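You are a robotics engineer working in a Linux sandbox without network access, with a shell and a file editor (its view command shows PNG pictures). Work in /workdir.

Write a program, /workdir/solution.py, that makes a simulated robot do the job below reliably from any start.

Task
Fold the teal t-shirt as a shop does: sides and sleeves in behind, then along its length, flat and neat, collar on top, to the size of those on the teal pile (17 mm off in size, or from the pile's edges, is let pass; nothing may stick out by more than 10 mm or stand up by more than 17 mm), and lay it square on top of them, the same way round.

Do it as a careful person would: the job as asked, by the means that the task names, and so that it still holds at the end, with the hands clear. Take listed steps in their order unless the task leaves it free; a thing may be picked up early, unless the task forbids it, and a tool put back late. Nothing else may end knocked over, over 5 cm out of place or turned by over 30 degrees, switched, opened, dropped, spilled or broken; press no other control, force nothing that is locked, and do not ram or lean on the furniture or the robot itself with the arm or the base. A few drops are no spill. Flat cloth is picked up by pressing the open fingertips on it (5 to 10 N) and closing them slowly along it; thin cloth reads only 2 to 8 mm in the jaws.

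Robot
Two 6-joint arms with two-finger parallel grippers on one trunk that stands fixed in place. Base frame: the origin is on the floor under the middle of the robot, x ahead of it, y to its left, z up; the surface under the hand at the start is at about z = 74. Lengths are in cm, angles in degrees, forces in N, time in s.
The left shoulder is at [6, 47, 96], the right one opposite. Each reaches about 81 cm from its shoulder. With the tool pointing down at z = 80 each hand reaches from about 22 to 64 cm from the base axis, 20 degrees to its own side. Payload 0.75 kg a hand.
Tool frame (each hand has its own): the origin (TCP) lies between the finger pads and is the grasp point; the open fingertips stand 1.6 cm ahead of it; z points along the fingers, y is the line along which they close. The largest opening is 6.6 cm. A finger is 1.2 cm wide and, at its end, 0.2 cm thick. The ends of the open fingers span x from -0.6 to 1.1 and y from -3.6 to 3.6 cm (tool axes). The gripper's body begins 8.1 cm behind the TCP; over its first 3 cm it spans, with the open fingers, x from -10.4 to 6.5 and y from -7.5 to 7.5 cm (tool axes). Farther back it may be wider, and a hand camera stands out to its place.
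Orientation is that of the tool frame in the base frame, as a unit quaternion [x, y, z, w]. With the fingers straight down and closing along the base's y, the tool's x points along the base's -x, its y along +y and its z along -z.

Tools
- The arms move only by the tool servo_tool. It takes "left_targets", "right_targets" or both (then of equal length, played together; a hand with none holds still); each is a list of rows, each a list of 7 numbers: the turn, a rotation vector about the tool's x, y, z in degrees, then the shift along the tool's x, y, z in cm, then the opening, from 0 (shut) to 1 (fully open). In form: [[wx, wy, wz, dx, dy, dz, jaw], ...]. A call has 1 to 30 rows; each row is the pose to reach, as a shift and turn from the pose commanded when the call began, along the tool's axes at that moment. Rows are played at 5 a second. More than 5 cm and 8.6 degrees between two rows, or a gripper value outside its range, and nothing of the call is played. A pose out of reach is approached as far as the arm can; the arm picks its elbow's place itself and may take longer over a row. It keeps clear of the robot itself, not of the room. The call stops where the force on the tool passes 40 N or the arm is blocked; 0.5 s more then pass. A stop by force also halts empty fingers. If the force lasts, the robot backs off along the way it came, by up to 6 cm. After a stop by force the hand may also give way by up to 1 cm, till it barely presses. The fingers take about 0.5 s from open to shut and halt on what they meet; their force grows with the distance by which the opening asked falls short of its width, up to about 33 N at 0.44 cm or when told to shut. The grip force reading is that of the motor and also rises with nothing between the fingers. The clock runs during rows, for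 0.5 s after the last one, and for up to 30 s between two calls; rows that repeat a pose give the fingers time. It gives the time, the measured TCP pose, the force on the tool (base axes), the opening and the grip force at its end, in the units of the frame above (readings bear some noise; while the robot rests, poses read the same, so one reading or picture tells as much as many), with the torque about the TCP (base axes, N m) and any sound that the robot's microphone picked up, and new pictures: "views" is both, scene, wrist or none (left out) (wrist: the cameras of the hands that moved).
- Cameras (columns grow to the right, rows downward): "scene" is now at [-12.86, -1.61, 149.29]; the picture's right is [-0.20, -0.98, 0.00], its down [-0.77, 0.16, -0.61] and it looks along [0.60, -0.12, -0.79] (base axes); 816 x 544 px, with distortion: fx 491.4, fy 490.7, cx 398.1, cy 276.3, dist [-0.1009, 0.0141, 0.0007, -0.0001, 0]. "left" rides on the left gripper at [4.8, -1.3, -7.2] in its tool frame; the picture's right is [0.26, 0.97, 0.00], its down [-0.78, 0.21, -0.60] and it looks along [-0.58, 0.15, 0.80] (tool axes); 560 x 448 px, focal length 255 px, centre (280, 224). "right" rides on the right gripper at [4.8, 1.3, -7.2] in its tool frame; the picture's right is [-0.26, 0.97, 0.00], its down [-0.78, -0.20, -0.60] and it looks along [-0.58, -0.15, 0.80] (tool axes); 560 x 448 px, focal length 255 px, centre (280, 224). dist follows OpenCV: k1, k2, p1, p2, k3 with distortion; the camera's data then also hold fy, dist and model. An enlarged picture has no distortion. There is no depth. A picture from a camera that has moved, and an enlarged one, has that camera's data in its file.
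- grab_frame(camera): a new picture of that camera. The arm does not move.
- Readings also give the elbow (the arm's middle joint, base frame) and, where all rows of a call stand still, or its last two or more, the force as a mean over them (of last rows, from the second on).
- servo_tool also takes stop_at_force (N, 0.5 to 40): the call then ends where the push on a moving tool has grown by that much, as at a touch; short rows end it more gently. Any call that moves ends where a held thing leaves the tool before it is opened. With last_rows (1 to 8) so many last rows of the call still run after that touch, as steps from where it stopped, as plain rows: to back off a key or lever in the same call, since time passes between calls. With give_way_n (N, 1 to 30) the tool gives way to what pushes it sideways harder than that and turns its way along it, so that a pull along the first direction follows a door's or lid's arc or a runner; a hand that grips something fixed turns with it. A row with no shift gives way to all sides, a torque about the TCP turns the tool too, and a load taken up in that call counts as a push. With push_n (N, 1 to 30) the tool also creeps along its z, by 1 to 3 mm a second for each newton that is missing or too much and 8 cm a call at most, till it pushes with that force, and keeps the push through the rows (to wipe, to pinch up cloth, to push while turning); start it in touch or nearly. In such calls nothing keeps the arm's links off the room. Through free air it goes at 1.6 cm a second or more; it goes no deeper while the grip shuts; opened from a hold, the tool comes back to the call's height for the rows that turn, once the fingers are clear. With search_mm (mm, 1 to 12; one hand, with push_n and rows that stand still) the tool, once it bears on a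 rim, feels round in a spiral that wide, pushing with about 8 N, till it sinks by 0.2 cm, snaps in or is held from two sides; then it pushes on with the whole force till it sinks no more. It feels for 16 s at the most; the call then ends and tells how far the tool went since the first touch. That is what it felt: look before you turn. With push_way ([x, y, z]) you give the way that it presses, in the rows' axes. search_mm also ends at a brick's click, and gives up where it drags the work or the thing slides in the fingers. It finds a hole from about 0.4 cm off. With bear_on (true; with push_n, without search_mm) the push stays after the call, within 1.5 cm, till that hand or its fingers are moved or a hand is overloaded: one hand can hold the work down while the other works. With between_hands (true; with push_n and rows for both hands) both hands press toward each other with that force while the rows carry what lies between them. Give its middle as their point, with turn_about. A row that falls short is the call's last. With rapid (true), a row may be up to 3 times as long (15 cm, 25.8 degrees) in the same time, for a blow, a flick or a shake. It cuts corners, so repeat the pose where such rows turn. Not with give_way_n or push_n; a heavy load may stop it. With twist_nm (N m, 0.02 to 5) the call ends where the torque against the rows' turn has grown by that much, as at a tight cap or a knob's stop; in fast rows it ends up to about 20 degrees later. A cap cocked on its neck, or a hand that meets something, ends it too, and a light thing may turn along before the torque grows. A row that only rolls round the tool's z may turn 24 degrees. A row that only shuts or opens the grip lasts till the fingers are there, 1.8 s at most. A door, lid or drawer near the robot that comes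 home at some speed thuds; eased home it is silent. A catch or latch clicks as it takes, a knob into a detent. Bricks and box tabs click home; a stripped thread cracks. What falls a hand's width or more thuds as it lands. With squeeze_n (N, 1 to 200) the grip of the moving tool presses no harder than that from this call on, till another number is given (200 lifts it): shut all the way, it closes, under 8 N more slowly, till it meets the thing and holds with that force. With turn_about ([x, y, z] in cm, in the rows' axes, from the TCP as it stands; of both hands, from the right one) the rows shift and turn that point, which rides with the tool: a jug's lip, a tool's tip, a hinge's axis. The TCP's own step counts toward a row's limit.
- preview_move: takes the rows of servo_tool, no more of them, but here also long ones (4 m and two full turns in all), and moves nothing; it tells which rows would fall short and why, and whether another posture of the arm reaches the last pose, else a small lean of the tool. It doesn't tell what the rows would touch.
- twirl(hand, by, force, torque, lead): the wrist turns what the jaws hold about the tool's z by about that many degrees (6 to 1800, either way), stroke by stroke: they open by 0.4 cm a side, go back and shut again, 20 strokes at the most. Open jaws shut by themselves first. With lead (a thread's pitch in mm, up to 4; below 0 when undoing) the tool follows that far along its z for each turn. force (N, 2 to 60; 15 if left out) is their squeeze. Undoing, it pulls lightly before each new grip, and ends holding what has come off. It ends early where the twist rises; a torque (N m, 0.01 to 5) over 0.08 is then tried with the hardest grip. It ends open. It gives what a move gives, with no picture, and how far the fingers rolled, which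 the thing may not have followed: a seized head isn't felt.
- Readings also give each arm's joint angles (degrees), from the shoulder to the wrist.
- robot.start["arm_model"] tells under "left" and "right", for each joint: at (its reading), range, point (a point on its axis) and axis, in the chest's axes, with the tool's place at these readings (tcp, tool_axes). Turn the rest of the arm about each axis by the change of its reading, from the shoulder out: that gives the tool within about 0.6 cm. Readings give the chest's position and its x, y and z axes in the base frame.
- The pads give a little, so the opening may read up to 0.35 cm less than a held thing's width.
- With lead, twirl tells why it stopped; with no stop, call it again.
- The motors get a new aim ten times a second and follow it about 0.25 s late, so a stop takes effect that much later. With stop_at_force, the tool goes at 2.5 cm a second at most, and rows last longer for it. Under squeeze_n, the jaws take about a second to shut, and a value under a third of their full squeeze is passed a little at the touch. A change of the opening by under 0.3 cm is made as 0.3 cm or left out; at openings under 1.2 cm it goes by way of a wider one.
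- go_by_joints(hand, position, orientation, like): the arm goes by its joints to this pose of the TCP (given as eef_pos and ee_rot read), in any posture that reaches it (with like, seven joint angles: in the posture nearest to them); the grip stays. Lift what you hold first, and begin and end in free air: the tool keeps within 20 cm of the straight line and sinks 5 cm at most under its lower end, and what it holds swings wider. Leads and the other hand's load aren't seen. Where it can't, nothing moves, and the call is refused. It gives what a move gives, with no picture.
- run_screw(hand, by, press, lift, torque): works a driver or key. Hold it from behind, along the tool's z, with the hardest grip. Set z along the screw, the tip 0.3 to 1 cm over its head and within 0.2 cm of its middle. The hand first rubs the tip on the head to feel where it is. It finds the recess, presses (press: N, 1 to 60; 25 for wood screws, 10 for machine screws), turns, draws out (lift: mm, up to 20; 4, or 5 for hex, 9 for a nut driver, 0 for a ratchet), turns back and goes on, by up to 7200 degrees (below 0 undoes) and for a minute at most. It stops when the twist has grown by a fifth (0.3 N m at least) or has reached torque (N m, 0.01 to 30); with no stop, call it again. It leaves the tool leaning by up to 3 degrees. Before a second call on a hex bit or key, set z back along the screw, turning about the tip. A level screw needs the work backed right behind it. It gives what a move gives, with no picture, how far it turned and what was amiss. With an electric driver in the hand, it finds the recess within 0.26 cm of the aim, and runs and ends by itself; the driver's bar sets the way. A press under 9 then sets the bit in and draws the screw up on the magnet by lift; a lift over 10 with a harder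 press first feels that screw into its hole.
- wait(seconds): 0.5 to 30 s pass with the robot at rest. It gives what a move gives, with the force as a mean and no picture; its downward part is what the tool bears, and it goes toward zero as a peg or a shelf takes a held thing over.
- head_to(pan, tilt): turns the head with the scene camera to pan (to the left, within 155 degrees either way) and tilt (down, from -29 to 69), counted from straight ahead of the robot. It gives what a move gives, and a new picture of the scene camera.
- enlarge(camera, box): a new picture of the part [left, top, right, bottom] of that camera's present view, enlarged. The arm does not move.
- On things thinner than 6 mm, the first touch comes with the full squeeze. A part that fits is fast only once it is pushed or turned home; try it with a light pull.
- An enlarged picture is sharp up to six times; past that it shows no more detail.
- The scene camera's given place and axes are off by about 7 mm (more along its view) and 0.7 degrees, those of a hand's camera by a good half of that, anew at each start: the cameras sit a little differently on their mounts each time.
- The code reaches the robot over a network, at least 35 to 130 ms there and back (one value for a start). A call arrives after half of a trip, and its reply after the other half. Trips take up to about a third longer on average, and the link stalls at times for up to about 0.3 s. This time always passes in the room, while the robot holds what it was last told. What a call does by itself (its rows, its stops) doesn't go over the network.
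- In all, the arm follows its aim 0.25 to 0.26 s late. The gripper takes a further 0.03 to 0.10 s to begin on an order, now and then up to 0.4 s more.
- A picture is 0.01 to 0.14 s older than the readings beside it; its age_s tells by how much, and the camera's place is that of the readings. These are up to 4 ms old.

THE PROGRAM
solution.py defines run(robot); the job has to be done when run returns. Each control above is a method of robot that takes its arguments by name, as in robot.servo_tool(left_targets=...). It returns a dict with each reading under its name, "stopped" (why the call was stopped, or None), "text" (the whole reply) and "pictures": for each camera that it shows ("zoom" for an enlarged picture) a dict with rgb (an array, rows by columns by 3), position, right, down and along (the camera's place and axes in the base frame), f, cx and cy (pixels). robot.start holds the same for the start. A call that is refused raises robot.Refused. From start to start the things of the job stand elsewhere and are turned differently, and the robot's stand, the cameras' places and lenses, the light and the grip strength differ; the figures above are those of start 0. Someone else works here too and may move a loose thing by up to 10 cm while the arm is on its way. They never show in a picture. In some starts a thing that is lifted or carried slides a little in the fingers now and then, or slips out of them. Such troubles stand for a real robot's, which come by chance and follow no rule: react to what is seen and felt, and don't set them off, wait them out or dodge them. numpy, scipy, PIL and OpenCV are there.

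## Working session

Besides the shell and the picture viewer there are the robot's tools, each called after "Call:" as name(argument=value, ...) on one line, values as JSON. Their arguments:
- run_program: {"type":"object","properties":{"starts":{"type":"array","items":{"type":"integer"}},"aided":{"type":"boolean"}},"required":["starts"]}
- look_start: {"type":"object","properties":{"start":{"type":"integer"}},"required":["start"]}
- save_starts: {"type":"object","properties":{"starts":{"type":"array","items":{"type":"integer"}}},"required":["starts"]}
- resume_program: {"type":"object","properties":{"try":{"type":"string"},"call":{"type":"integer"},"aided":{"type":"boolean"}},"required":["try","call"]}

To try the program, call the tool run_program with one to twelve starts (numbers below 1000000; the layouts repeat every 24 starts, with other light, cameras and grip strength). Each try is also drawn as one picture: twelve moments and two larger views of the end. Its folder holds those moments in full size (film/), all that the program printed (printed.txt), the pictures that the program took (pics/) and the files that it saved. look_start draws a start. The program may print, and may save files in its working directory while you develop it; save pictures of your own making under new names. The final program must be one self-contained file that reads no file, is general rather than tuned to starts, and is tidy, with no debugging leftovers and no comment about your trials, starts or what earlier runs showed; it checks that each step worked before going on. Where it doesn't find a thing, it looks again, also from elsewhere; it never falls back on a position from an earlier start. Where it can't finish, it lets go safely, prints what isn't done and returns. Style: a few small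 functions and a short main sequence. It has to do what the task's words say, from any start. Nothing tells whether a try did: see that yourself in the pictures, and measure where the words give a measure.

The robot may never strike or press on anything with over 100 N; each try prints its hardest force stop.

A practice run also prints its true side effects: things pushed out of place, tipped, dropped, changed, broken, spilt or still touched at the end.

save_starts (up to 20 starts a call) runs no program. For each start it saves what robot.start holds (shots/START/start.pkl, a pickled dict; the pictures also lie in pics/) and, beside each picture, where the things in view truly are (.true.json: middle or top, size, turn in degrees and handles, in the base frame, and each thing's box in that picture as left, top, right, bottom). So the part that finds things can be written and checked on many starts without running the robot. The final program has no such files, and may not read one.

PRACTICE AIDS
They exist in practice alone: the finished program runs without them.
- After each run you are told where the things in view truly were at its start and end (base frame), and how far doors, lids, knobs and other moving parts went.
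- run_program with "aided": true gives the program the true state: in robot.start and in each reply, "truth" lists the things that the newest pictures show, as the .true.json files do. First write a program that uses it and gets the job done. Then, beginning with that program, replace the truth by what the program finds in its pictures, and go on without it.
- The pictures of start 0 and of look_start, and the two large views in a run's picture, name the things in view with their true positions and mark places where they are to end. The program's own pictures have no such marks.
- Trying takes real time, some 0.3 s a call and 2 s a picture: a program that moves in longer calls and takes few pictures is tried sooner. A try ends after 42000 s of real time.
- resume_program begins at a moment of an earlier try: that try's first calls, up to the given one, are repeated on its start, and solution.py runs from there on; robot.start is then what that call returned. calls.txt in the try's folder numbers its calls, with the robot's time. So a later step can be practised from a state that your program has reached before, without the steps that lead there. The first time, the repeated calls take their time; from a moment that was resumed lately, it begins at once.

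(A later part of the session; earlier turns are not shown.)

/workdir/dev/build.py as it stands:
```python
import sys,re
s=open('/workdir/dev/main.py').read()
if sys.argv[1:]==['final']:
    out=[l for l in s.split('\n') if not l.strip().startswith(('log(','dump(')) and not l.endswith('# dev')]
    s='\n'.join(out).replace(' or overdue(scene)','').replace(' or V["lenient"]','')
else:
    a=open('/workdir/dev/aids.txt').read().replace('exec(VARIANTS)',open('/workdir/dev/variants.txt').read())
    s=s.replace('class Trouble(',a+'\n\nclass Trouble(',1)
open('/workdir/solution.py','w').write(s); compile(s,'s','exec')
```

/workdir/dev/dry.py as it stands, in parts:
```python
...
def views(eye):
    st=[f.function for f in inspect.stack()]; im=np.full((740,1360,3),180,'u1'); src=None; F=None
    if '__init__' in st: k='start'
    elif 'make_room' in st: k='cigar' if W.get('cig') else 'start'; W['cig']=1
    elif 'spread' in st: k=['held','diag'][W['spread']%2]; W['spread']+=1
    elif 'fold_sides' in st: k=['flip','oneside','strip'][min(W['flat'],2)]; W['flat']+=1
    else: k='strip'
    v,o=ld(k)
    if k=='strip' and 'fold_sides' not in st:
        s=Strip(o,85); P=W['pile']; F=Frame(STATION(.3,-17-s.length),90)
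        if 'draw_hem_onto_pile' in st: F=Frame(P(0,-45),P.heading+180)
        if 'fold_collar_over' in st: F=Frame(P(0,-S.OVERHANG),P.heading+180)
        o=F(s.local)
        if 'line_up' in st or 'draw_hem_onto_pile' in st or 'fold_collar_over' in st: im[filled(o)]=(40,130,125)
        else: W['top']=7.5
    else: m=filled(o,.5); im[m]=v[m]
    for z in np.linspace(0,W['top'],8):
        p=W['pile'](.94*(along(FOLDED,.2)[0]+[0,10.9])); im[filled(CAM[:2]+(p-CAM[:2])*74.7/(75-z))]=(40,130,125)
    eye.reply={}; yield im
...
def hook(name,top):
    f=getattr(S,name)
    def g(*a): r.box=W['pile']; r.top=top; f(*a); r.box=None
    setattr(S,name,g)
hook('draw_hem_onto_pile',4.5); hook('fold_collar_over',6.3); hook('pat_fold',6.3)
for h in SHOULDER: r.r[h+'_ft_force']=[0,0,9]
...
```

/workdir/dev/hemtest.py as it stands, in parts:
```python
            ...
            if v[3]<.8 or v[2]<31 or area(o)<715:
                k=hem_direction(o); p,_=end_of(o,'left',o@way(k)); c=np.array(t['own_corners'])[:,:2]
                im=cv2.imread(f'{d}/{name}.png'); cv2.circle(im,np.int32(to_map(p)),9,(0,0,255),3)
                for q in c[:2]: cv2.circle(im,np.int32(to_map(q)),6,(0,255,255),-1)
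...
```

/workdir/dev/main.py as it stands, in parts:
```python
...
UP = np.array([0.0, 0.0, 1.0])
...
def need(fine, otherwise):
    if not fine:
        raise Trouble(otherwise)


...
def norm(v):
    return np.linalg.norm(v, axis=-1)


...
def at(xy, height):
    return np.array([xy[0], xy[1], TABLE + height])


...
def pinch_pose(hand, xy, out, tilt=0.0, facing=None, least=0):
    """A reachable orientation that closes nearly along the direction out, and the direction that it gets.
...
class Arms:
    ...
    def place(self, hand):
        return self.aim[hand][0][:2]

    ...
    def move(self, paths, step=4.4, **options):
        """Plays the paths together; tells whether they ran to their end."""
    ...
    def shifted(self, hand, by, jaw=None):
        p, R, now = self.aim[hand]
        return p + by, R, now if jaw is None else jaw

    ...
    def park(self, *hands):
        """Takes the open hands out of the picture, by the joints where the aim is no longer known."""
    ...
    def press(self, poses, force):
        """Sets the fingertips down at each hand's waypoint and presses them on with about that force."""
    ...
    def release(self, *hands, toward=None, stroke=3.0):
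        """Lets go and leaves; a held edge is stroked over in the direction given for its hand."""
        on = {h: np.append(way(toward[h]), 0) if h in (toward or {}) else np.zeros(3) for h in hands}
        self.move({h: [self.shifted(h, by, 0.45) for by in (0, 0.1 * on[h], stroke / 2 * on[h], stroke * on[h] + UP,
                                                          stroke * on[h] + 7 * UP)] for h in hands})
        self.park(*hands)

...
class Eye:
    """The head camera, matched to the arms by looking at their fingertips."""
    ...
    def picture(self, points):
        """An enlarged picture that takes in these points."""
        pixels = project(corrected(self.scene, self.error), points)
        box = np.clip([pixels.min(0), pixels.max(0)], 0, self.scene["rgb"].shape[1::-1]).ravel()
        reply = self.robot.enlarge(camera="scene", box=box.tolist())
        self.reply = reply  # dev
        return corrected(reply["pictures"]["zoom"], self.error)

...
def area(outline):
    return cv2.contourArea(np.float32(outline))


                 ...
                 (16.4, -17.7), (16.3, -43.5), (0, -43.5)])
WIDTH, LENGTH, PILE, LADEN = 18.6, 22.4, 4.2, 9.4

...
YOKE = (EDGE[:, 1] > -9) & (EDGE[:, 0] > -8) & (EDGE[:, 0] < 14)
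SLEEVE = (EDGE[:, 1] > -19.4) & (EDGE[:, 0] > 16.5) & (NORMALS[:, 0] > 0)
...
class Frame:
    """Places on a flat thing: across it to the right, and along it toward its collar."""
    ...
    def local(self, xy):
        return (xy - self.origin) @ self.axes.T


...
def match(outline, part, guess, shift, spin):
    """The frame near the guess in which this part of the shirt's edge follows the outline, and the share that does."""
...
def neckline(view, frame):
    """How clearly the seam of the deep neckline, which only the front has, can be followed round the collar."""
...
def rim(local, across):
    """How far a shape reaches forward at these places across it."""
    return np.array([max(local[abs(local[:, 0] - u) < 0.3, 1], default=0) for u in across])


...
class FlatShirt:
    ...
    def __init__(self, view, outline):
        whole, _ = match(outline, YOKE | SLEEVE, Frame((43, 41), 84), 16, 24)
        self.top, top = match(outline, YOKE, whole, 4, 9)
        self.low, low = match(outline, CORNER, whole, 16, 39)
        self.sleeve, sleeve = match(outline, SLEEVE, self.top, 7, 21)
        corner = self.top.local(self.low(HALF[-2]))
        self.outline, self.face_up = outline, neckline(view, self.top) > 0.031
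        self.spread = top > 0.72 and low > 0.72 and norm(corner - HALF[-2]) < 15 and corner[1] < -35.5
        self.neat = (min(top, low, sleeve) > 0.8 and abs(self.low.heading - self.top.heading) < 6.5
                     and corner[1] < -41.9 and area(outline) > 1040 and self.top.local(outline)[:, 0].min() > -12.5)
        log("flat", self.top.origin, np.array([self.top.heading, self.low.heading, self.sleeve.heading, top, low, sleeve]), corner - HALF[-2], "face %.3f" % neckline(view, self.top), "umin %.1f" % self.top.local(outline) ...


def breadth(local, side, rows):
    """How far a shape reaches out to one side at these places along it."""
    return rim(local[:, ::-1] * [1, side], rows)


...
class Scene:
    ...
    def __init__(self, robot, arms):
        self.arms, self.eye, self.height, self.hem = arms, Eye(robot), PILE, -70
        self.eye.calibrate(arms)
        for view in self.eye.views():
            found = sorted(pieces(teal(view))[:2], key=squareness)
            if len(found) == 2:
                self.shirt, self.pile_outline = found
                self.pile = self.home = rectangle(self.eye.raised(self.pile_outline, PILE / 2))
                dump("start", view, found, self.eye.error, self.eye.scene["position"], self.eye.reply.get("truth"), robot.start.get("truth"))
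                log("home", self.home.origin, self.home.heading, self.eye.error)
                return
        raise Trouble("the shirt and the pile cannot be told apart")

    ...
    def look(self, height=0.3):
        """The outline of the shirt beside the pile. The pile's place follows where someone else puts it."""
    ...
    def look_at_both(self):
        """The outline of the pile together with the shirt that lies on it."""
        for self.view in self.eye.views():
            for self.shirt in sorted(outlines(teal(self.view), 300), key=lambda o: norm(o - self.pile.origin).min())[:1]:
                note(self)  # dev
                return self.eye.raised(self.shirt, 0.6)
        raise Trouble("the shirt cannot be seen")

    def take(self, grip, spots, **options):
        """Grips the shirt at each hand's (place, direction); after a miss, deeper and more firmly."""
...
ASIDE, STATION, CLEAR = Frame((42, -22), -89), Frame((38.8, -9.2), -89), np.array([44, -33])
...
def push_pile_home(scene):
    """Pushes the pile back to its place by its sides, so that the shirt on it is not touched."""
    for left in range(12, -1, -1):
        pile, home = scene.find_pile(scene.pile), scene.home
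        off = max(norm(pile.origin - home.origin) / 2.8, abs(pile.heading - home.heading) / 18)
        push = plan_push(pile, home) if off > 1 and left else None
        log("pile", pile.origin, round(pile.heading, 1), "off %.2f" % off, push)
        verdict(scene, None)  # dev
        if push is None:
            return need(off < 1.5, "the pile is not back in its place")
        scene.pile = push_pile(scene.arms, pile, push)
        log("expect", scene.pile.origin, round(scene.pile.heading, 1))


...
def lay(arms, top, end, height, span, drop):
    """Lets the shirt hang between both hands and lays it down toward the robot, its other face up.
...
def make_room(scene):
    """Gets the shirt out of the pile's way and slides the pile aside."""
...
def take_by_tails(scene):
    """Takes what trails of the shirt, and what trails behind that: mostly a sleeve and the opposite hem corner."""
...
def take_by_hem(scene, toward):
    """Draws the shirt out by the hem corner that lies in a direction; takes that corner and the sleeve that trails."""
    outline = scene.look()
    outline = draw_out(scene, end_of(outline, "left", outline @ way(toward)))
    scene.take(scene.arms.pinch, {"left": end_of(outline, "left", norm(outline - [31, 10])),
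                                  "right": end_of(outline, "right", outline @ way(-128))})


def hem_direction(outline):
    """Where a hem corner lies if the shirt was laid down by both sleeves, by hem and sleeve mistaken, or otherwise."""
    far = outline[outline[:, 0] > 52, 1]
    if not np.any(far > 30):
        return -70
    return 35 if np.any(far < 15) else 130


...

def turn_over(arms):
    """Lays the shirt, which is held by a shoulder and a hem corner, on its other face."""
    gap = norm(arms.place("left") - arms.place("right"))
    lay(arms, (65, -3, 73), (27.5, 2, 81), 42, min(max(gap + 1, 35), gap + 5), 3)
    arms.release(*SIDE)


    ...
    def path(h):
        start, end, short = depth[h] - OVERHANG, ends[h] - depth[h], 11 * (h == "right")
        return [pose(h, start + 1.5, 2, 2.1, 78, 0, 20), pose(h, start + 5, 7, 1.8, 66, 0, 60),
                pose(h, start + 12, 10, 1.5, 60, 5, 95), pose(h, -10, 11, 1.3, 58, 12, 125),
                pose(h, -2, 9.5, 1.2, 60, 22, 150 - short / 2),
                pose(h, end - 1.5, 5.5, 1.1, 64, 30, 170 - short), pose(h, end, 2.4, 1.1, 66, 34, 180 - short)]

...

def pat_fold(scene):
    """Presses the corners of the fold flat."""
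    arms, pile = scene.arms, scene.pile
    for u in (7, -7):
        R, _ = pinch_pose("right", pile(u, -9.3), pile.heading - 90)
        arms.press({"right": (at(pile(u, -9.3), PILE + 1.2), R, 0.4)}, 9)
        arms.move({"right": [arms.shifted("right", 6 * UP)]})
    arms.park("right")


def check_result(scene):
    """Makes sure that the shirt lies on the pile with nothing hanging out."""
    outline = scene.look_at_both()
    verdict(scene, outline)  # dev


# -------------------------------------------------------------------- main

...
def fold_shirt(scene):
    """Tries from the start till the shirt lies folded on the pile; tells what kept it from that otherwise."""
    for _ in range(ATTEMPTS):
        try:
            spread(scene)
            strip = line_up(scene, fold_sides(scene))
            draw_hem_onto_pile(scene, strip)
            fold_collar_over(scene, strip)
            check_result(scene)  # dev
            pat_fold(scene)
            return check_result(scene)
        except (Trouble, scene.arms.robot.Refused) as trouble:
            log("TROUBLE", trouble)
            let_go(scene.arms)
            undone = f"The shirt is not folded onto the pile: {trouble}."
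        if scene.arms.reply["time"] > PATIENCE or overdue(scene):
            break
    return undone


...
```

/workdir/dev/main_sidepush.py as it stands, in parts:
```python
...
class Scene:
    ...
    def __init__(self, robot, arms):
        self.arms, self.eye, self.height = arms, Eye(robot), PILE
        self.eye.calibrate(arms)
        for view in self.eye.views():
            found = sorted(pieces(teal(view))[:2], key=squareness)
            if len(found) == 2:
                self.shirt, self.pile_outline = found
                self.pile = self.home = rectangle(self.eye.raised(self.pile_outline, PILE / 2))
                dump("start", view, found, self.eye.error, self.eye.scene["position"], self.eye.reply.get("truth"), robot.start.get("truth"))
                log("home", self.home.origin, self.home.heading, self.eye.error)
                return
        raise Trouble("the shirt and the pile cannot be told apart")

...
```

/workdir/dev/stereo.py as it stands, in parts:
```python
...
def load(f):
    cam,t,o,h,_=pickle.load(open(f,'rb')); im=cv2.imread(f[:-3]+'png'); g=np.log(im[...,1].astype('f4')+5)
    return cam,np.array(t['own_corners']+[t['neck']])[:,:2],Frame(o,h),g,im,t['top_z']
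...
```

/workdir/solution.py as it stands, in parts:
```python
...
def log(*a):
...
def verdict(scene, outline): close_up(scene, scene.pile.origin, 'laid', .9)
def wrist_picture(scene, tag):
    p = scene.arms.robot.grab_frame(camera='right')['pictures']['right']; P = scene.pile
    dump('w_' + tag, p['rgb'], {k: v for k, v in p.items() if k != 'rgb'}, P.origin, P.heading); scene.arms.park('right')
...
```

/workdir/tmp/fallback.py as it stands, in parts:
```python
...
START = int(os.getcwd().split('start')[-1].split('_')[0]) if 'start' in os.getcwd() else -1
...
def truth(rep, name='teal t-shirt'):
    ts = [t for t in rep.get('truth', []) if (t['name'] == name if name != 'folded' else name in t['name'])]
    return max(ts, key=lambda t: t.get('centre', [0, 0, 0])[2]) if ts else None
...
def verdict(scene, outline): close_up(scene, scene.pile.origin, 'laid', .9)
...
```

View /workdir/tmp/a.jpg

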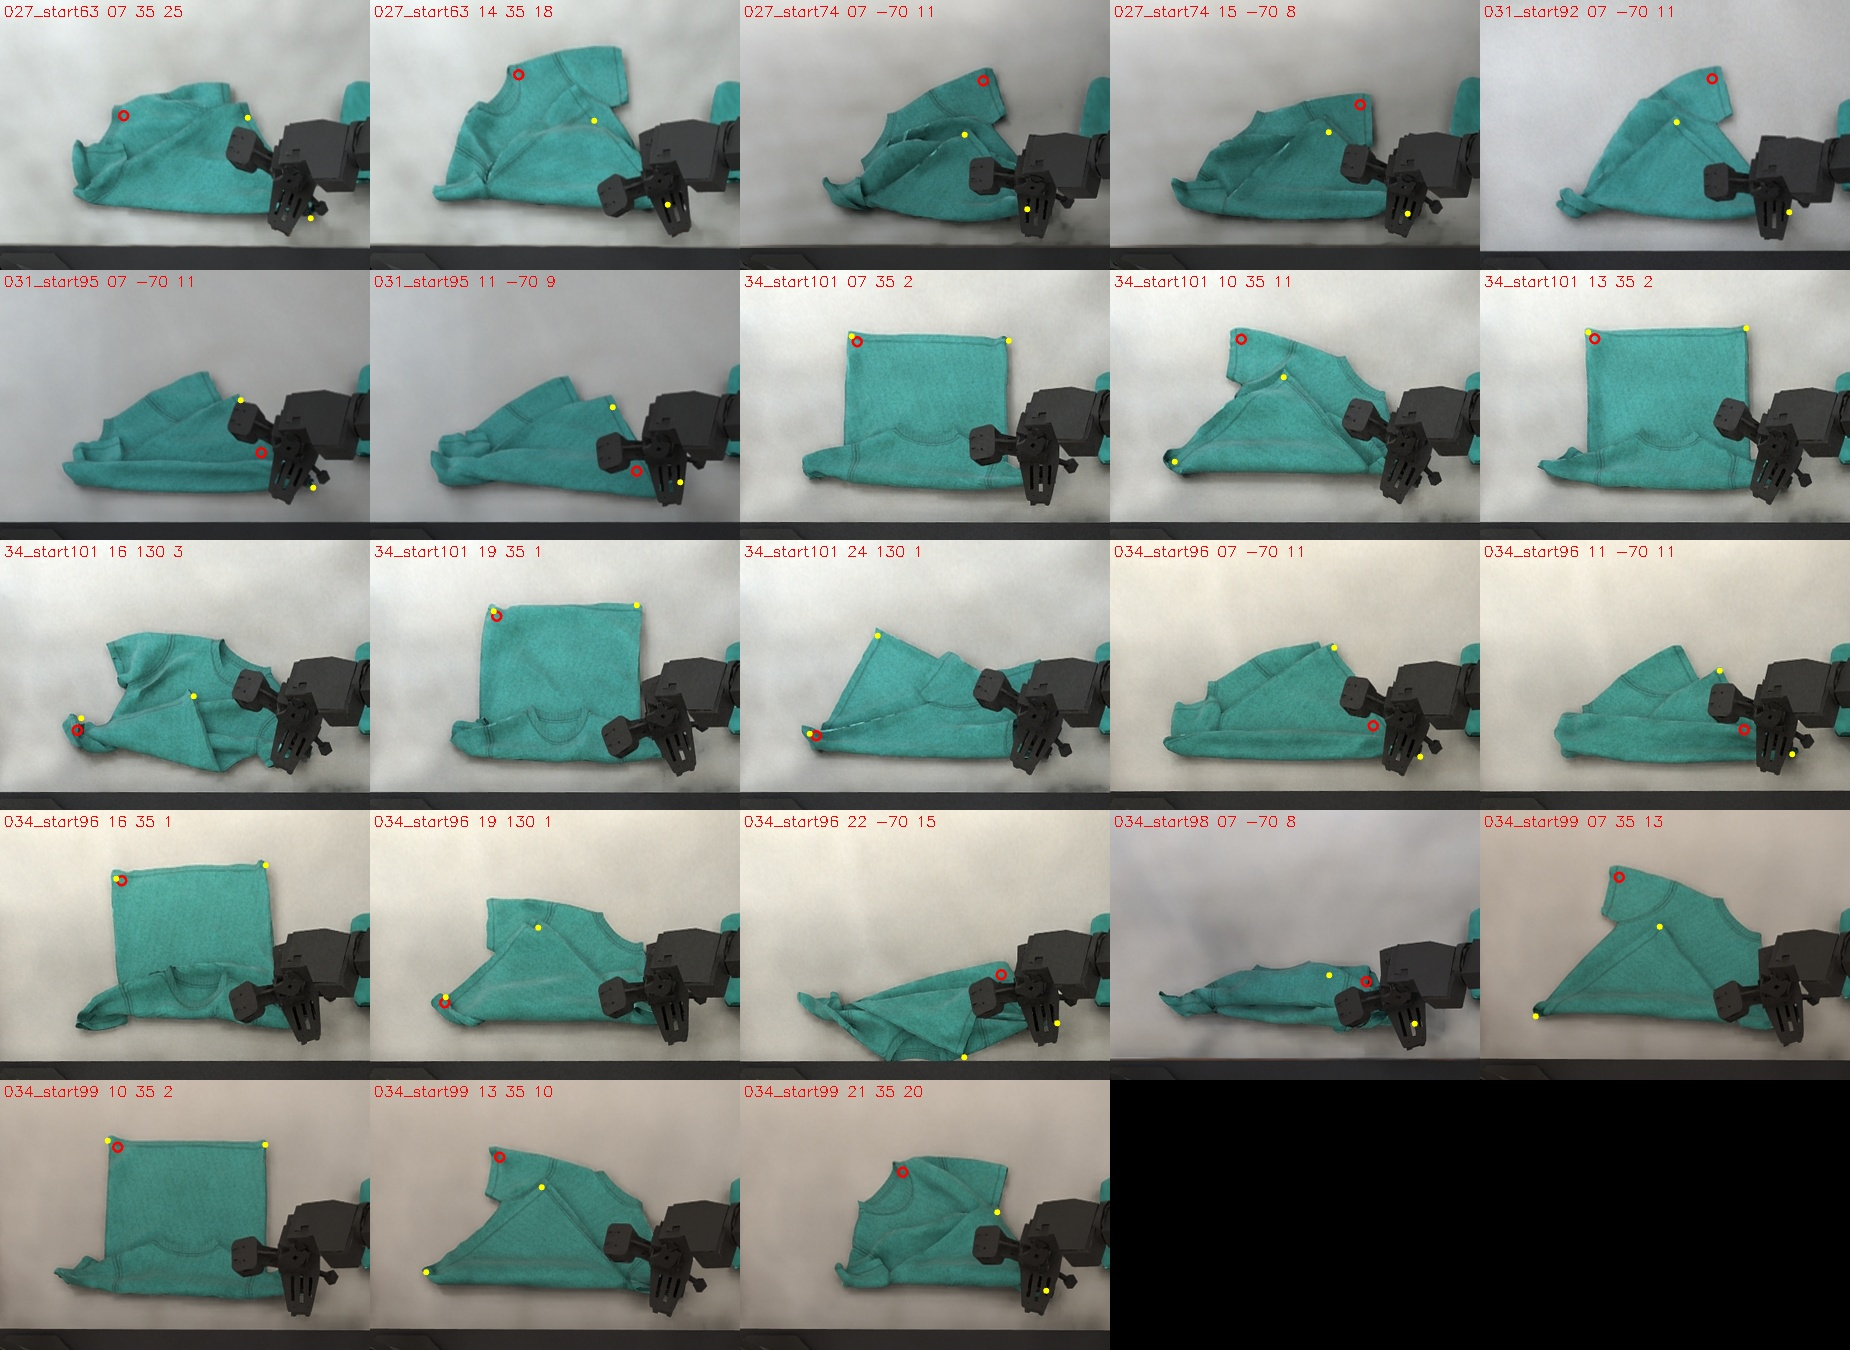

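```bash
cd /workdir && python3 - <<'E'
s=open('dev/main.py').read()
def rep(a,b,n=1):
    global s
    assert s.count(a)==n,(a,s.count(a)); s=s.replace(a,b)
a=s.index('def hem_direction(outline):'); b=s.index('def turn_over(arms):')
s=s[:a]+'''def hem_direction(outline, tried):
    """Toward a hem corner of a shirt that did not open: on the far side if it was held by both sleeves, else an end."""
    far = outline[outline[:, 0] > outline[:, 0].max() - 3.5, 1]
    if np.ptp(far) > 27 and outline[:, 0].max() > 52:
        return 35
    return 130 if far.mean() > 26 or tried == -125 else -125


def spread(scene):
    """Stretches the shirt from a sleeve to the opposite hem corner, then lays it flat by its far side."""
    arms, toward = scene.arms, -70
    if scene.height > PILE or scene.pile is scene.home or norm(scene.pile.origin - ASIDE.origin) > 6:
        make_room(scene)
        take_by_tails(scene)
    else:
        take_by_hem(scene, toward)
    for left in range(3, -1, -1):
        lay(arms, (62, -1, 90), (29, 0, 86), 36, norm(arms.place("left") - arms.place("right")) + 2, 0)
        arms.release("left")
        outline = scene.look()
        yoke, share = match(outline, YOKE | SLEEVE, Frame((50, 37), 41), 11, 12)
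        log("diag", yoke.origin, yoke.heading, share, area(outline), hem_direction(outline, toward))
        if share > 0.8 and yoke.heading > 31 and area(outline) > 715:
            scene.take(arms.pinch, {"left": (yoke(12, -4.8), yoke.heading - 90)})
            return turn_over(arms)
        need(left, "the shirt does not open")
        arms.release("right")
        toward = hem_direction(outline, toward)
        take_by_hem(scene, toward)


'''+s[b:]
rep('self.arms, self.eye, self.height, self.hem = arms, Eye(robot), PILE, -70','self.arms, self.eye, self.height = arms, Eye(robot), PILE')
open('dev/main.py','w').write(s)
t=open('dev/hemtest.py').read().replace('hem_direction(o)','hem_direction(o,0)').replace("k=hem_direction","k=hem_direction")
t=t.replace("im=cv2.imread(f'{d}/{name}.png');","print(d[-11:],name[:2],k,norm(c[:2]-p).min().round(0),v[2:4],area(o)); im=cv2.imread(f'{d}/{name}.png');")
open('dev/hemtest.py','w').write(t)
E
python3 dev/build.py && python3 dev/hemtest.py
cat > dev/checkdata.py <<'E'
import sys,glob,pickle,cv2,numpy as np,os,re
os.chdir('/workdir/tmp'); sys.path.insert(0,'/workdir')
import solution as S; from solution import *
for d in sorted(sum((glob.glob(f'/workdir/runs/{r}_*') for r in sys.argv[1:]),[])):
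    fs=sorted(glob.glob(d+'/*check_result.pkl'))
    if not fs: continue
    f=fs[-1]; o,t,po,ph,ft=pickle.load(open(f,'rb')); v=cv2.imread(f[:-3]+'png')[...,::-1]
    st=pickle.load(open(glob.glob(d+'/*_start.pkl')[0],'rb')); cam=st[2]; P=Frame(po,ph)
    raised=lambda o,h:o+(cam[:2]-o)*(h-.3)/(cam[2]-74)
    lo,hi=P.local(o),P.local(raised(o,6))
    rows=np.arange(-8,7); near=breadth(lo,1,rows); far=breadth(hi,-1,rows)
    c=P.local(np.array(t['corners'])[:,:2]) if t else np.zeros((4,2))
    nk=neckline(v,Frame(raised(P(-.8,hi[:,1].max()),-6.2),ph))
    print(d[-11:],'near %.1f %.1f far %.1f %.1f  v %.1f %.1f fold %.1f neck %.0f'%(np.median(near),lo[:,0].max(),np.median(far),-hi[:,0].min(),hi[:,1].min(),hi[:,1].max(),np.median(rim(-hi,np.arange(-6,7))),nk*1000),'| true u',c[:,0].min().round(1),c[:,0].max().round(1),'v',c[:,1].min().round(1),t and P.local(np.array(t['neck'][:2])).round(1),t and t['top_z'])
E
python3 dev/checkdata.py 027 031 034
```

```text
[39.  47.2 56.3 56.4 56.6 56.8] 70.2 | [15.1 15.6 19.4 19.9 22.3]
027_start63 07 -125 11.0 [38.78  0.68] 755.4350016736821
027_start63 14 -125 10.0 [40.37  0.79] 917.3500066280658
027_start74 07 -125 4.0 [55.18  0.96] 676.6250042915472
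027_start74 15 -125 7.0 [37.67  0.96] 709.1500005722073
031_start92 07 -125 9.0 [53.72  0.67] 673.1899907684387
031_start95 07 -125 11.0 [53.37  0.79] 646.0699951219576
031_start95 11 -125 7.0 [43.95  0.59] 618.024991834179
34_start101 07 35 2.0 [23.66  0.76] 986.5249877214526
34_start101 10 130 1.0 [36.33  0.22] 808.2299946975895
34_start101 13 35 2.0 [26.83  0.77] 1022.2000093221709
34_start101 16 130 3.0 [27.83  0.44] 744.7899980640295
34_start101 19 35 1.0 [27.16  0.79] 985.550006580342
34_start101 24 130 1.0 [64.2   0.37] 673.1900023078874
034_start96 07 -125 10.0 [43.87  0.77] 703.7599926137946
034_start96 11 -125 9.0 [49.33  0.57] 576.5800036382607
034_start96 16 35 1.0 [27.44  0.68] 936.1499932288889
034_start96 19 130 1.0 [25.99  0.32] 711.4999821663032
034_start96 22 -125 8.0 [38.61  0.61] 480.32500196693786
034_start98 07 -125 8.0 [30.07  0.79] 336.1699979591449
034_start99 07 130 3.0 [55.76  0.4 ] 820.270000033368
034_start99 10 35 2.0 [25.36  0.74] 978.5349751615545
034_start99 13 130 3.0 [22.34  0.24] 785.7500045061101
034_start99 21 -125 7.0 [23.4   0.68] 673.9000011682565
027_start62 near 8.4 8.9 far 11.4 11.6  v -12.8 11.3 fold 12.1 neck 14 | true u -15.7 8.9 v -12.7 [-0.6  9.9] 82.2
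027_start65 near 7.9 8.7 far 10.5 11.0  v -12.0 12.0 fold 11.9 neck 15 | true u -15.2 10.1 v -10.8 [-0.4 11.6] 81.9
031_start84 near 8.1 8.9 far 10.3 10.5  v -12.1 11.6 fold 12.0 neck 14 | true u -9.7 9.9 v -11.9 [-0.7 11. ] 81.9
031_start85 near 8.8 9.5 far 10.1 10.8  v -11.0 12.3 fold 11.0 neck 18 | true u -9.9 10.9 v -10.5 [-0.3 11.6] 83.0
031_start86 near 8.0 8.8 far 11.2 11.6  v -11.8 12.0 fold 11.7 neck 59 | true u -10.4 11.1 v -10.9 [-0.7 11.4] 82.0
031_start87 near 8.7 9.0 far 10.7 11.3  v -12.4 11.4 fold 12.3 neck 7 | true u -10.1 9.8 v -12.4 [2.9 5.8] 82.3
031_start88 near 7.8 8.7 far 9.9 10.2  v -12.0 11.9 fold 11.8 neck 68 | true u -10.2 10.2 v -11.5 [ 0.1 11.4] 82.0
031_start90 near 8.0 9.1 far 10.9 11.1  v -12.5 12.6 fold 11.7 neck 13 | true u -11.1 9.1 v -12.3 [ 0.4 12.5] 81.8
031_start91 near 7.9 8.9 far 11.6 12.6  v -11.9 12.4 fold 11.8 neck 57 | true u -10.0 9.7 v -11.6 [-3.2 11.3] 82.0
031_start93 near 8.2 10.4 far 9.9 11.2  v -9.7 13.9 fold 9.5 neck 24 | true u -10.3 10.9 v -9.9 [ 1.6 10.1] 82.4
34_start100 near 8.5 8.7 far 10.5 10.7  v -11.7 12.1 fold 11.5 neck 43 | true u -10.2 9.5 v -11.3 [-1.2 11.5] 81.7
34_start102 near 8.0 8.7 far 10.6 10.7  v -12.4 11.5 fold 12.2 neck 41 | true u -10.0 10.4 v -11.4 [-1.7 10.8] 81.9
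34_start103 near 8.3 9.4 far 11.5 11.8  v -11.9 11.8 fold 11.8 neck 50 | true u -9.0 9.3 v -10.8 [-1.2 11.1] 82.1
34_start104 near 8.0 8.9 far 10.8 11.1  v -12.5 11.5 fold 12.1 neck 37 | true u -10.8 8.2 v -12.0 [-1.  10.4] 81.8
34_start105 near 8.0 9.1 far 9.9 10.0  v -11.4 12.3 fold 11.4 neck 51 | true u -8.8 10.4 v -11.2 [-0.8 11.6] 81.8
34_start107 near 8.0 9.1 far 10.9 11.2  v -11.5 11.8 fold 11.3 neck 72 | true u -9.0 9.6 v -10.7 [-1.  11.3] 81.9
034_start97 near 8.2 9.0 far 10.2 10.5  v -11.3 11.6 fold 11.2 neck 69 | true u -8.4 8.8 v -10.7 [-1.  11.7] 81.8
034_start98 near 8.1 9.2 far 10.9 11.6  v -11.9 11.1 fold 11.7 neck 56 | true u -10.6 9.4 v -10.9 [-0.1 10.1] 82.6
```

```bash
cd /workdir && python3 - <<'E'
import glob,cv2,numpy as np
ims=[]
for d in ['031_start84','031_start85','031_start87','031_start90','031_start91','031_start93','034_start104','034_start98']:
    f=sorted(glob.glob(f'runs/{d}/*check_result.png'))[-1]; im=cv2.resize(cv2.imread(f)[330:680,580:960],None,fx=1.25,fy=1.25); cv2.putText(im,d,(3,16),0,.6,(0,0,255),1); ims.append(im)
cv2.imwrite('tmp/a.jpg',np.vstack([np.hstack(ims[i:i+4]) for i in (0,4)]))
E
```

```text
(no output)
```

View /workdir/tmp/a.jpg

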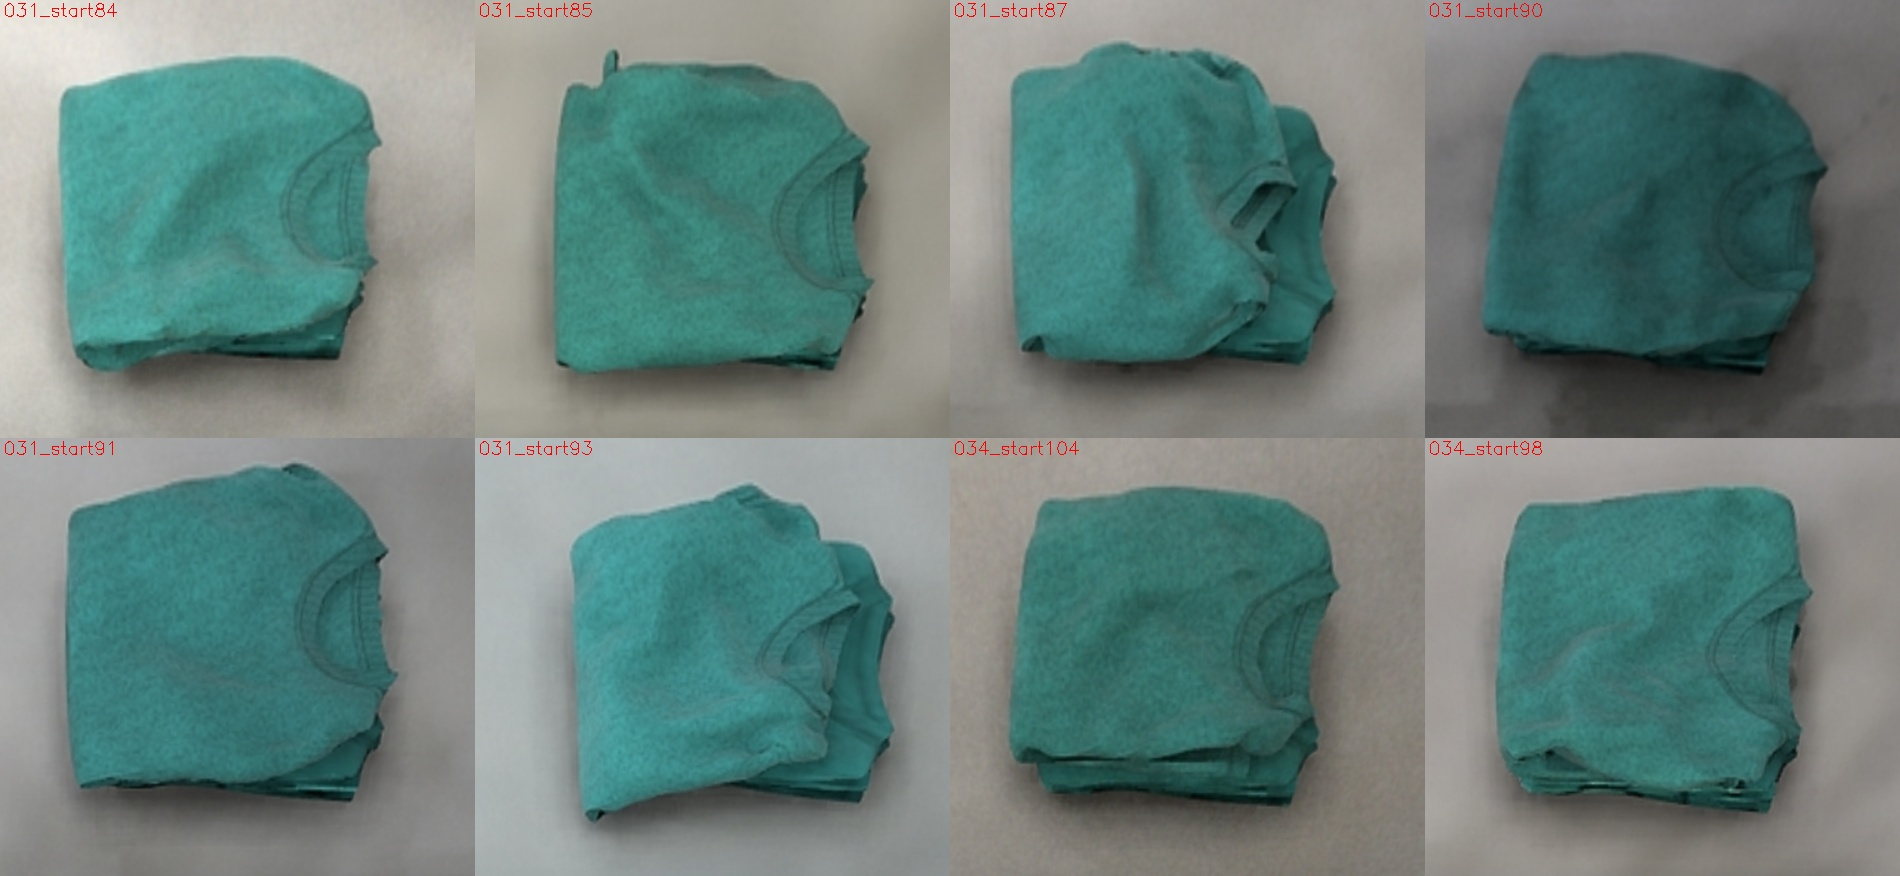

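```bash
cd /workdir && python3 - <<'E'
t=open('dev/checkdata.py').read()
t=t.replace("    print(d[-11:],","    print(d[-11:],[int(1000*neckline(v,lambda p:raised(P(p*[sg,1]+[u0,hi[:,1].max()-.3]),-6.2))) for sg in (1,-1) for u0 in (-1,0)],'w %.1f l %.1f'%(lo[:,0].max()-hi[:,0].min(),np.ptp(hi[:,1])),t and t['top_z']); continue\n    print(d[-11:],")
open('dev/checkdata2.py','w').write(t)
E
python3 dev/checkdata2.py 027 031 034
```

```text
027_start62 [44, 67, 13, 72] w 20.4 l 24.1 82.2
027_start65 [22, 30, 16, 74] w 19.6 l 24.0 81.9
031_start84 [17, 43, 22, 73] w 19.4 l 23.8 81.9
031_start85 [25, 57, 22, 72] w 20.3 l 23.3 83.0
031_start86 [55, 56, 62, 68] w 20.4 l 23.8 82.0
031_start87 [23, 38, 11, 14] w 20.3 l 23.8 82.3
031_start88 [62, 70, 27, 79] w 18.9 l 24.0 82.0
031_start90 [12, 51, 23, 43] w 20.2 l 25.1 81.8
031_start91 [58, 56, 75, 72] w 21.5 l 24.2 82.0
031_start93 [14, 35, 27, 22] w 21.6 l 23.7 82.4
34_start100 [47, 41, 77, 73] w 19.4 l 23.8 81.7
34_start102 [43, 40, 74, 74] w 19.5 l 23.8 81.9
34_start103 [51, 51, 72, 71] w 21.3 l 23.7 82.1
34_start104 [34, 59, 35, 74] w 20.0 l 24.0 81.8
34_start105 [52, 53, 76, 72] w 19.1 l 23.7 81.8
34_start107 [71, 72, 75, 75] w 20.3 l 23.3 81.9
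034_start97 [69, 73, 71, 68] w 19.6 l 22.9 81.8
034_start98 [52, 70, 22, 76] w 20.8 l 22.9 82.6
```

```bash
cd /workdir && python3 - <<'E'
s=open('dev/main.py').read()
def rep(a,b,n=1):
    global s
    assert s.count(a)==n,(a,s.count(a)); s=s.replace(a,b)
a=s.index('def pat_fold(scene):'); b=s.index('# -------------------------------------------------------------------- main')
s=s[:a]+'''def pat_flat(scene):
    """Presses flat the corners of the fold and the places where the sleeves lie."""
    arms, pile = scene.arms, scene.pile
    for spot in V["pats"]:
        R, _ = pinch_pose("right", pile(spot), pile.heading - 90)
        arms.press({"right": (at(pile(spot), PILE + 1.2), R, 0.4)}, 9)
        arms.move({"right": [arms.shifted("right", 6 * UP)]})
        height_now(scene, spot)  # dev
    arms.park("right")


def check_result(scene):
    """Makes sure that the shirt covers the pile, collar over collar, with nothing hanging out."""
    eye, pile = scene.eye, scene.pile
    low, high = pile.local(scene.look_at_both()), pile.local(eye.raised(scene.shirt, 6.3))
    collar = neckline(scene.view, lambda p: eye.raised(pile(p * [-1, 1] + [0, high[:, 1].max() - 0.3]), -6.2))
    verdict(scene, None)  # dev
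    log("check", low[:, 0].max() - high[:, 0].min(), np.ptp(high[:, 1]), collar)
    need(low[:, 0].max() - high[:, 0].min() < 22 and np.ptp(high[:, 1]) < 25.5, "the shirt sticks out over the pile")
    need(collar > FRONT, "its collar does not lie over those of the pile")


'''+s[b:]
rep('''            check_result(scene)  # dev
            pat_fold(scene)
''','''            verdict(scene, None)  # dev
            pat_flat(scene)
''')
rep('neckline(view, self.top) > 0.031','neckline(view, self.top) > FRONT')
rep('WIDTH, LENGTH, PILE, LADEN = 18.6, 22.4, 4.2, 9.4','WIDTH, LENGTH, PILE, LADEN, FRONT = 18.6, 22.4, 4.2, 9.4, 0.031')
open('dev/main.py','w').write(s)
t=open('dev/aids.txt').read()
t=t.replace("def wrist_picture","""def height_now(scene, tag):
    scene.eye.picture([at(scene.pile.origin + [a, b], z) for a in (-16, 16) for b in (-18, 18) for z in (0, 6)]); t = truth(scene.eye.reply); log('PAT', tag, t and t['top_z'])
def wrist_picture""")
open('dev/aids.txt','w').write(t)
open('dev/variants.txt','w').write("""C_ = [(7, -9.3), (-7, -9.3)]; H_ = [(-5.5, -3.5), (6, -3.5)]
V = dict(real=7500, pats=(C_ + H_ if START % 2 else H_ + C_) + [(0, -9.3), (-6, 2), (6, 2), (0, -3)])
""")
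t=open('dev/dry.py').read()
t=t.replace("hook('pat_fold',6.3)","hook('pat_flat',6.3); S.height_now=lambda *a:0; S.check_result=lambda *a:0")
t=t.replace("    elif 'spread' in st: k=['held','diag'][W['spread']%2]; W['spread']+=1\n","""    elif 'take_by_tails' in st: k='held' if W.get('tail') else 'cigar'; W['tail']=1
    elif 'take_by_hem' in st: k='cigar' if 'draw_out' in st else 'flip'
    elif 'spread' in st: k='diag' if W['spread'] or n%2 else 'cigar'; W['spread']+=1
""")
open('dev/dry.py','w').write(t)
E
python3 dev/build.py && python3 dev/dry.py 0 "diag" | head -120
```

```text
The shirt lies folded on the pile.
[1|97] diag [47.37 34.03] 31.21008764117644 0.23170731707317074 499.31500035286444 130
  t=98.7 | r [29.  -0.   8.5] lean11 o2.97 
  t=101.8 | r [ 24. -64.  38.] lean0 o6.60 
[2|102] look take_by_hem area 1233 top_z None
  t=103.9 | l [35.4 39.7  8.3] lean0 o4.60 
  t=105.0 | l [35.4 39.7  2.1] lean0 o4.60 
  t=105.9 | l [35.4 39.7  0.1] lean0 o4.60 
  t=106.6 | l [35.4 39.7  0.1] lean0 o0.30 
  t=107.5 | l [35.4 39.7  2.8] lean0 o0.30 
  t=111.0 | l [62. 50. 54.] lean55 o0.30 
  t=114.9 | l [31.  10.   2.5] lean0 o0.30 
  t=116.6 | l [31.  10.   9.5] lean0 o2.97 
  t=118.9 | l [24. 64. 38.] lean0 o6.60 
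[2|119] look draw_out area 499 top_z None
  t=121.8 | l [56.3 28.5  8.3] lean0 o4.60 | r [32.4  4.5  8.3] lean0 o4.60 
  t=122.9 | l [56.3 28.5  2.1] lean0 o4.60 | r [32.4  4.5  2.1] lean0 o4.60 
  t=123.8 | l [56.3 28.5 -0.3] lean0 o4.60 | r [32.4  4.5 -0.3] lean0 o4.60 
  t=124.5 | l [56.3 28.5 -0.3] lean0 o0.30 | r [32.4  4.5 -0.3] lean0 o0.30 
  t=125.4 | l [56.3 28.5  2.8] lean0 o0.30 | r [32.4  4.5  2.8] lean0 o0.30 
[2|125] span 35.889144818084326 33.889144818084326
  t=128.9 | l [62.  34.9 36. ] lean26 o0.30 | r [62. -1. 36.] lean63 o0.30 
  t=132.4 | l [31.5 35.8  1.5] lean13 o0.30 | r [29.  -0.   1.5] lean11 o0.30 
  t=134.1 | l [31.5 35.8  8.5] lean13 o2.97 
  t=135.8 | l [24. 64. 38.] lean0 o6.60 
[2|136] look spread area 919 top_z None
[2|136] diag [49.92 37.16] 40.51306856014951 0.9512195121951219 918.8099993133501 -125
  t=138.1 | l [54.1 24.9  8.3] lean0 o4.60 
  t=139.2 | l [54.1 24.9  2.1] lean0 o4.60 
  t=140.1 | l [54.1 24.9 -0.2] lean0 o4.60 
  t=140.8 | l [54.1 24.9 -0.2] lean0 o0.30 
  t=141.7 | l [54.1 24.9  2.8] lean0 o0.30 
[2|142] span 36.34610967550274 35.34610967550274
  t=145.2 | l [75.6 31.8 42. ] lean68 o0.30 | r [65. -3. 42.] lean76 o0.30 
  t=149.3 | l [33.2 37.9  1.5] lean13 o0.30 | r [27.5  2.   1.5] lean7 o0.30 
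  t=151.0 | l [33.2 37.9  8.5] lean13 o2.97 | r [27.5  2.   8.5] lean7 o2.97 
  t=154.5 | l [24. 64. 38.] lean0 o6.60 | r [ 24. -64.  38.] lean0 o6.60 
[2|154] look flat_shirt area 1233 top_z None
[3|154] flat [44.01 42.44] [81.1  79.75 79.44  1.    1.    1.  ] [-1.53 -0.61] face 0.074 umin -13.0 True False
  t=157.4 | r [51.7 -1.5  8.7] lean22 o4.80 
  t=158.5 | r [51.7 -1.5  2.5] lean22 o4.80 
  t=159.4 | r [51.7 -1.5 -0. ] lean22 o4.80 
  t=160.7 | r [48.9 -0.7 -0. ] lean22 o0.30 
  t=161.6 | r [49.4 -1.1  3. ] lean22 o0.30 
  t=164.5 | l [52.2 37.2  8.3] lean0 o4.60 
  t=165.6 | l [52.2 37.2  2.1] lean0 o4.60 
  t=166.5 | l [52.2 37.2 -0.1] lean0 o4.60 
  t=167.2 | l [52.2 37.2 -0.1] lean0 o0.30 
  t=168.1 | l [52.2 37.2  2.8] lean0 o0.30 
[3|168] span 39.3 38.373318781048376
  t=171.4 | l [75.3 39.3 41. ] lean62 o0.30 | r [64.5  1.5 41. ] lean85 o0.30 
  t=175.3 | l [33.8 38.   1.5] lean13 o0.30 | r [26.  -0.5  1.5] lean3 o0.30 
  t=177.2 | r [36.2 -1.2  1.2] lean10 o0.30 
  t=177.9 | r [36.2 -1.2  1.2] lean10 o0.30 
  t=179.6 | l [30.8 38.   8.5] lean13 o2.97 | r [39.2 -1.2  8.2] lean9 o2.97 
  t=182.7 | l [24. 64. 38.] lean0 o6.60 | r [ 24. -64.  38.] lean0 o6.60 
[3|183] look flat_shirt area 1134 top_z None
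[3|183] flat [39.97 43.89] [88.34 92.64 86.85  0.98  0.95  1.  ] [ 0.32 -0.04] face 0.010 umin -9.3 True True
[3|183] first fold [-8.96 -9.54] [9.2 9.3 9.4 9.5 9.5 9.4 9.4 9.3 9.1 8.9 8.8]
  t=185.6 | r [55.   0.5  8.9] lean34 o4.80 | l [63.7 31.3  8.7] lean20 o4.80 
  t=186.7 | r [55.   0.5  2.7] lean34 o4.80 | l [63.7 31.3  2.5] lean20 o4.80 
  t=187.6 | r [55.   0.5  0.1] lean34 o4.80 | l [63.7 31.3  0. ] lean20 o4.80 
  t=188.9 | r [52.4  2.2  0.1] lean34 o0.30 | l [61.2 31.   0. ] lean20 o0.30 
  t=189.8 | r [52.9  1.7  3. ] lean34 o0.30 | l [61.3 31.2  3. ] lean20 o0.30 
  t=193.1 | l [34.9 32.2  1.6] lean15 o0.30 | r [42.2  2.1  1.6] lean25 o0.30 
  t=193.8 | l [34.9 32.2  1.6] lean15 o0.30 | r [42.2  2.1  1.6] lean25 o0.30 
  t=195.5 | l [31.9 32.3  8.6] lean15 o2.97 | r [39.2  2.2  8.6] lean25 o2.97 
  t=198.8 | l [24. 64. 38.] lean0 o6.60 | r [ 24. -64.  38.] lean0 o6.60 
[3|199] look fold_sides area 826 top_z None
[3|199] strip [41.63 43.8 ] [84.82 44.35 19.27  0.43] True [9.  9.5 9.7 9.9 9.8 9.8 9.9 9.9 9.8 9.7 9.5 9.2 9.1 9.1] [ 8.8 10.7  9.9  9.3  9.5  9.6  9.6  9.5  9.4  9.5  9
  t=201.9 | l [41.3 40.2  8.3] lean0 o3.30 | r [38.1  4.6  8.8] lean28 o3.30 
  t=203.0 | l [41.3 40.2  2.1] lean0 o3.30 | r [38.1  4.6  2.6] lean28 o3.30 
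  t=203.9 | l [41.3 40.2  0. ] lean0 o3.30 | r [38.1  4.6  0.1] lean28 o3.30 
  t=205.4 | l [37.3 49.1  0. ] lean0 o3.30 | r [37.9 13.2  0.1] lean28 o3.30 
  t=206.5 | l [37.5 48.5  7. ] lean0 o3.30 | r [38.1 12.8  7.1] lean28 o3.30 
  t=209.6 | l [24. 64. 38.] lean0 o6.60 | r [ 24. -64.  38.] lean0 o6.60 
[4|210] strip [41.64 43.8 ] [84.82 44.35 19.27  0.42] True [9.  9.5 9.7 9.9 9.8 9.8 9.9 9.9 9.8 9.7 9.5 9.2 9.1 9.1] [ 8.8 10.7  9.9  9.3  9.5  9.6  9.6  9.5  9.4  9.5  9
[4|210] look line_up area 819 top_z None
[4|210] strip [37.26 51.89] [89.94 44.13 19.17  0.42] True [8.9 9.4 9.7 9.9 9.8 9.8 9.8 9.9 9.8 9.6 9.4 9.2 9.1 9. ] [ 8.9 10.6  9.8  9.2  9.4  9.5  9.5  9.4  9.3  9.4  9
[4|210] strip [41.64 43.8 ] [84.82 44.35 19.27  0.42] True [9.  9.5 9.7 9.9 9.8 9.8 9.9 9.9 9.8 9.7 9.5 9.2 9.1 9.1] [ 8.8 10.7  9.9  9.3  9.5  9.6  9.6  9.5  9.4  9.5  9
[4|210] pile [ 42.34 -22.03] -88.4 off [-3.54 12.83] -0.6
  t=211.9 | r [ 42.3 -22.   12.2] lean0 o6.60 
  t=213.0 | r [ 42.3 -22.    6. ] lean0 o6.60 
  t=213.9 | r [ 42.3 -22.    3.7] lean0 o6.60 
  t=215.2 | r [ 40.5 -15.5   3.6] lean0 o6.60 
  t=216.5 | r [38.7 -8.9  3.6] lean0 o6.60 
  t=217.6 | r [38.7 -8.9 10.6] lean0 o6.60 
  t=219.9 | r [ 24. -64.  38.] lean0 o6.60 
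[4|220] strip [41.64 43.8 ] [84.82 44.35 19.27  0.42] True [9.  9.5 9.7 9.9 9.8 9.8 9.9 9.9 9.8 9.7 9.5 9.2 9.1 9.1] [ 8.8 10.7  9.9  9.3  9.5  9.6  9.6  9.5  9.4  9.5  9
[4|220] pile [39.02 -9.39] -88.2 off [-0.22  0.19] -0.8
  t=223.0 | l [46.2 10.3  8.6] lean16 o4.80 | r [28.5 10.3  8.6] lean16 o4.80 
  t=224.1 | l [46.2 10.3  2.4] lean16 o4.80 | r [28.5 10.3  2.4] lean16 o4.80 
  t=225.0 | l [46.2 10.3  0.1] lean16 o4.80 | r [28.5 10.3 -0. ] lean16 o4.80 !!right PILE 1.8
  t=226.3 | l [43.6 10.2  0.1] lean16 o0.30 | r [31.4 10.2 -0.1] lean16 o0.30 !!right PILE 1.7
  t=227.2 | l [43.8 10.4  3. ] lean16 o0.30 | r [30.9 10.4  3. ] lean16 o0.30 
[4|227] held at {'left': array([  6.59, -41.53]), 'right': array([ -6.33, -41.53])}
  t=229.7 | l [46.3 -6.3  8.7] lean28 o0.30 | r [31.8 -6.7  8.7] lean18 o0.30 
[4|230] strip [41.64 43.8 ] [84.82 44.35 19.27  0.42] True [9.  9.5 9.7 9.9 9.8 9.8 9.9 9.9 9.8 9.7 9.5 9.2 9.1 9.1] [ 8.8 10.7  9.9  9.3  9.5  9.6  9.6  9.5  9.4  9.5  9
[4|230] look draw_hem_onto_pile area 1062 top_z None
[4|230] tail off -0.696556638919656
  t=231.2 | l [ 46.6 -14.5   5.8] lean47 o0.30 | r [ 32.  -14.5   5.8] lean18 o0.30 
  t=231.9 | l [ 46.6 -14.5   5.8] lean47 o0.30 | r [ 32.  -14.5   5.8] lean18 o0.30 
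  t=233.6 | l [ 49.6 -14.5  12.8] lean54 o2.97 | r [ 29.  -14.6  12.8] lean18 o2.97 !!left PILE 2.2
  t=236.7 | l [24. 64. 38.] lean0 o6.60 | r [ 24. -64.  38.] lean0 o6.60 
[4|237] strip [41.64 43.8 ] [84.82 44.35 19.27  0.42] True [9.  9.5 9.7 9.9 9.8 9.8 9.9 9.9 9.8 9.7 9.5 9.2 9.1 9.1] [ 8.8 10.7  9.9  9.3  9.5  9.6  9.6  9.5  9.4  9.5  9
[4|237] look fold_collar_over area 907 top_z None
[4|237] yoke [  0.49 -36.6 ] -0.21690979184901948 1.0
[4|237] depth {'left': np.float64(7.0), 'right': np.float64(6.25)}
  t=240.0 | l [46.7 20.4  8.5] lean1 o4.80 | r [28.4 21.1  9.2] lean40 o4.80 
  t=241.1 | l [46.7 20.4  2.3] lean1 o4.80 | r [28.4 21.1  3. ] lean40 o4.80 
  t=242.0 | l [46.7 20.4  0.1] lean1 o4.80 | r [28.4 21.1  0.3] lean40 o4.80 !!right PLATE 2.1
  t=243.3 | l [44.2 20.3  0.1] lean1 o0.30 | r [31.7 20.5  0.3] lean42 o0.30 
  t=244.2 | l [44.3 20.4  3.2] lean1 o0.30 | r [30.8 20.7  3.2] lean42 o0.30 
[5|244] held at {'left': array([ 6.74, -7.  ]), 'right': array([-6.74, -6.25])}
  t=250.7 | l [ 47.5 -14.6   6.6] lean47 o0.30 | r [ 30.9 -15.3   6.6] lean41 o0.30 !!left PILE 1.1
  t=251.4 | l [ 47.5 -14.6   6.6] lean47 o0.30 | r [ 30.9 -15.3   6.6] lean41 o0.30 !!left PILE 1.1
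  t=253.1 | l [ 50.1 -14.5  13.6] lean54 o2.97 | r [ 28.3 -15.4  13.6] lean41 o2.97 !!left PILE 0.4
  t=255.8 | l [24. 64. 38.] lean0 o6.60 | r [ 24. -64.  38.] lean0 o6.60 
  t=258.7 | r [44.4 -5.7 13.4] lean0 o2.64 
  t=259.8 | r [44.4 -5.7  7.2] lean0 o2.64 
```

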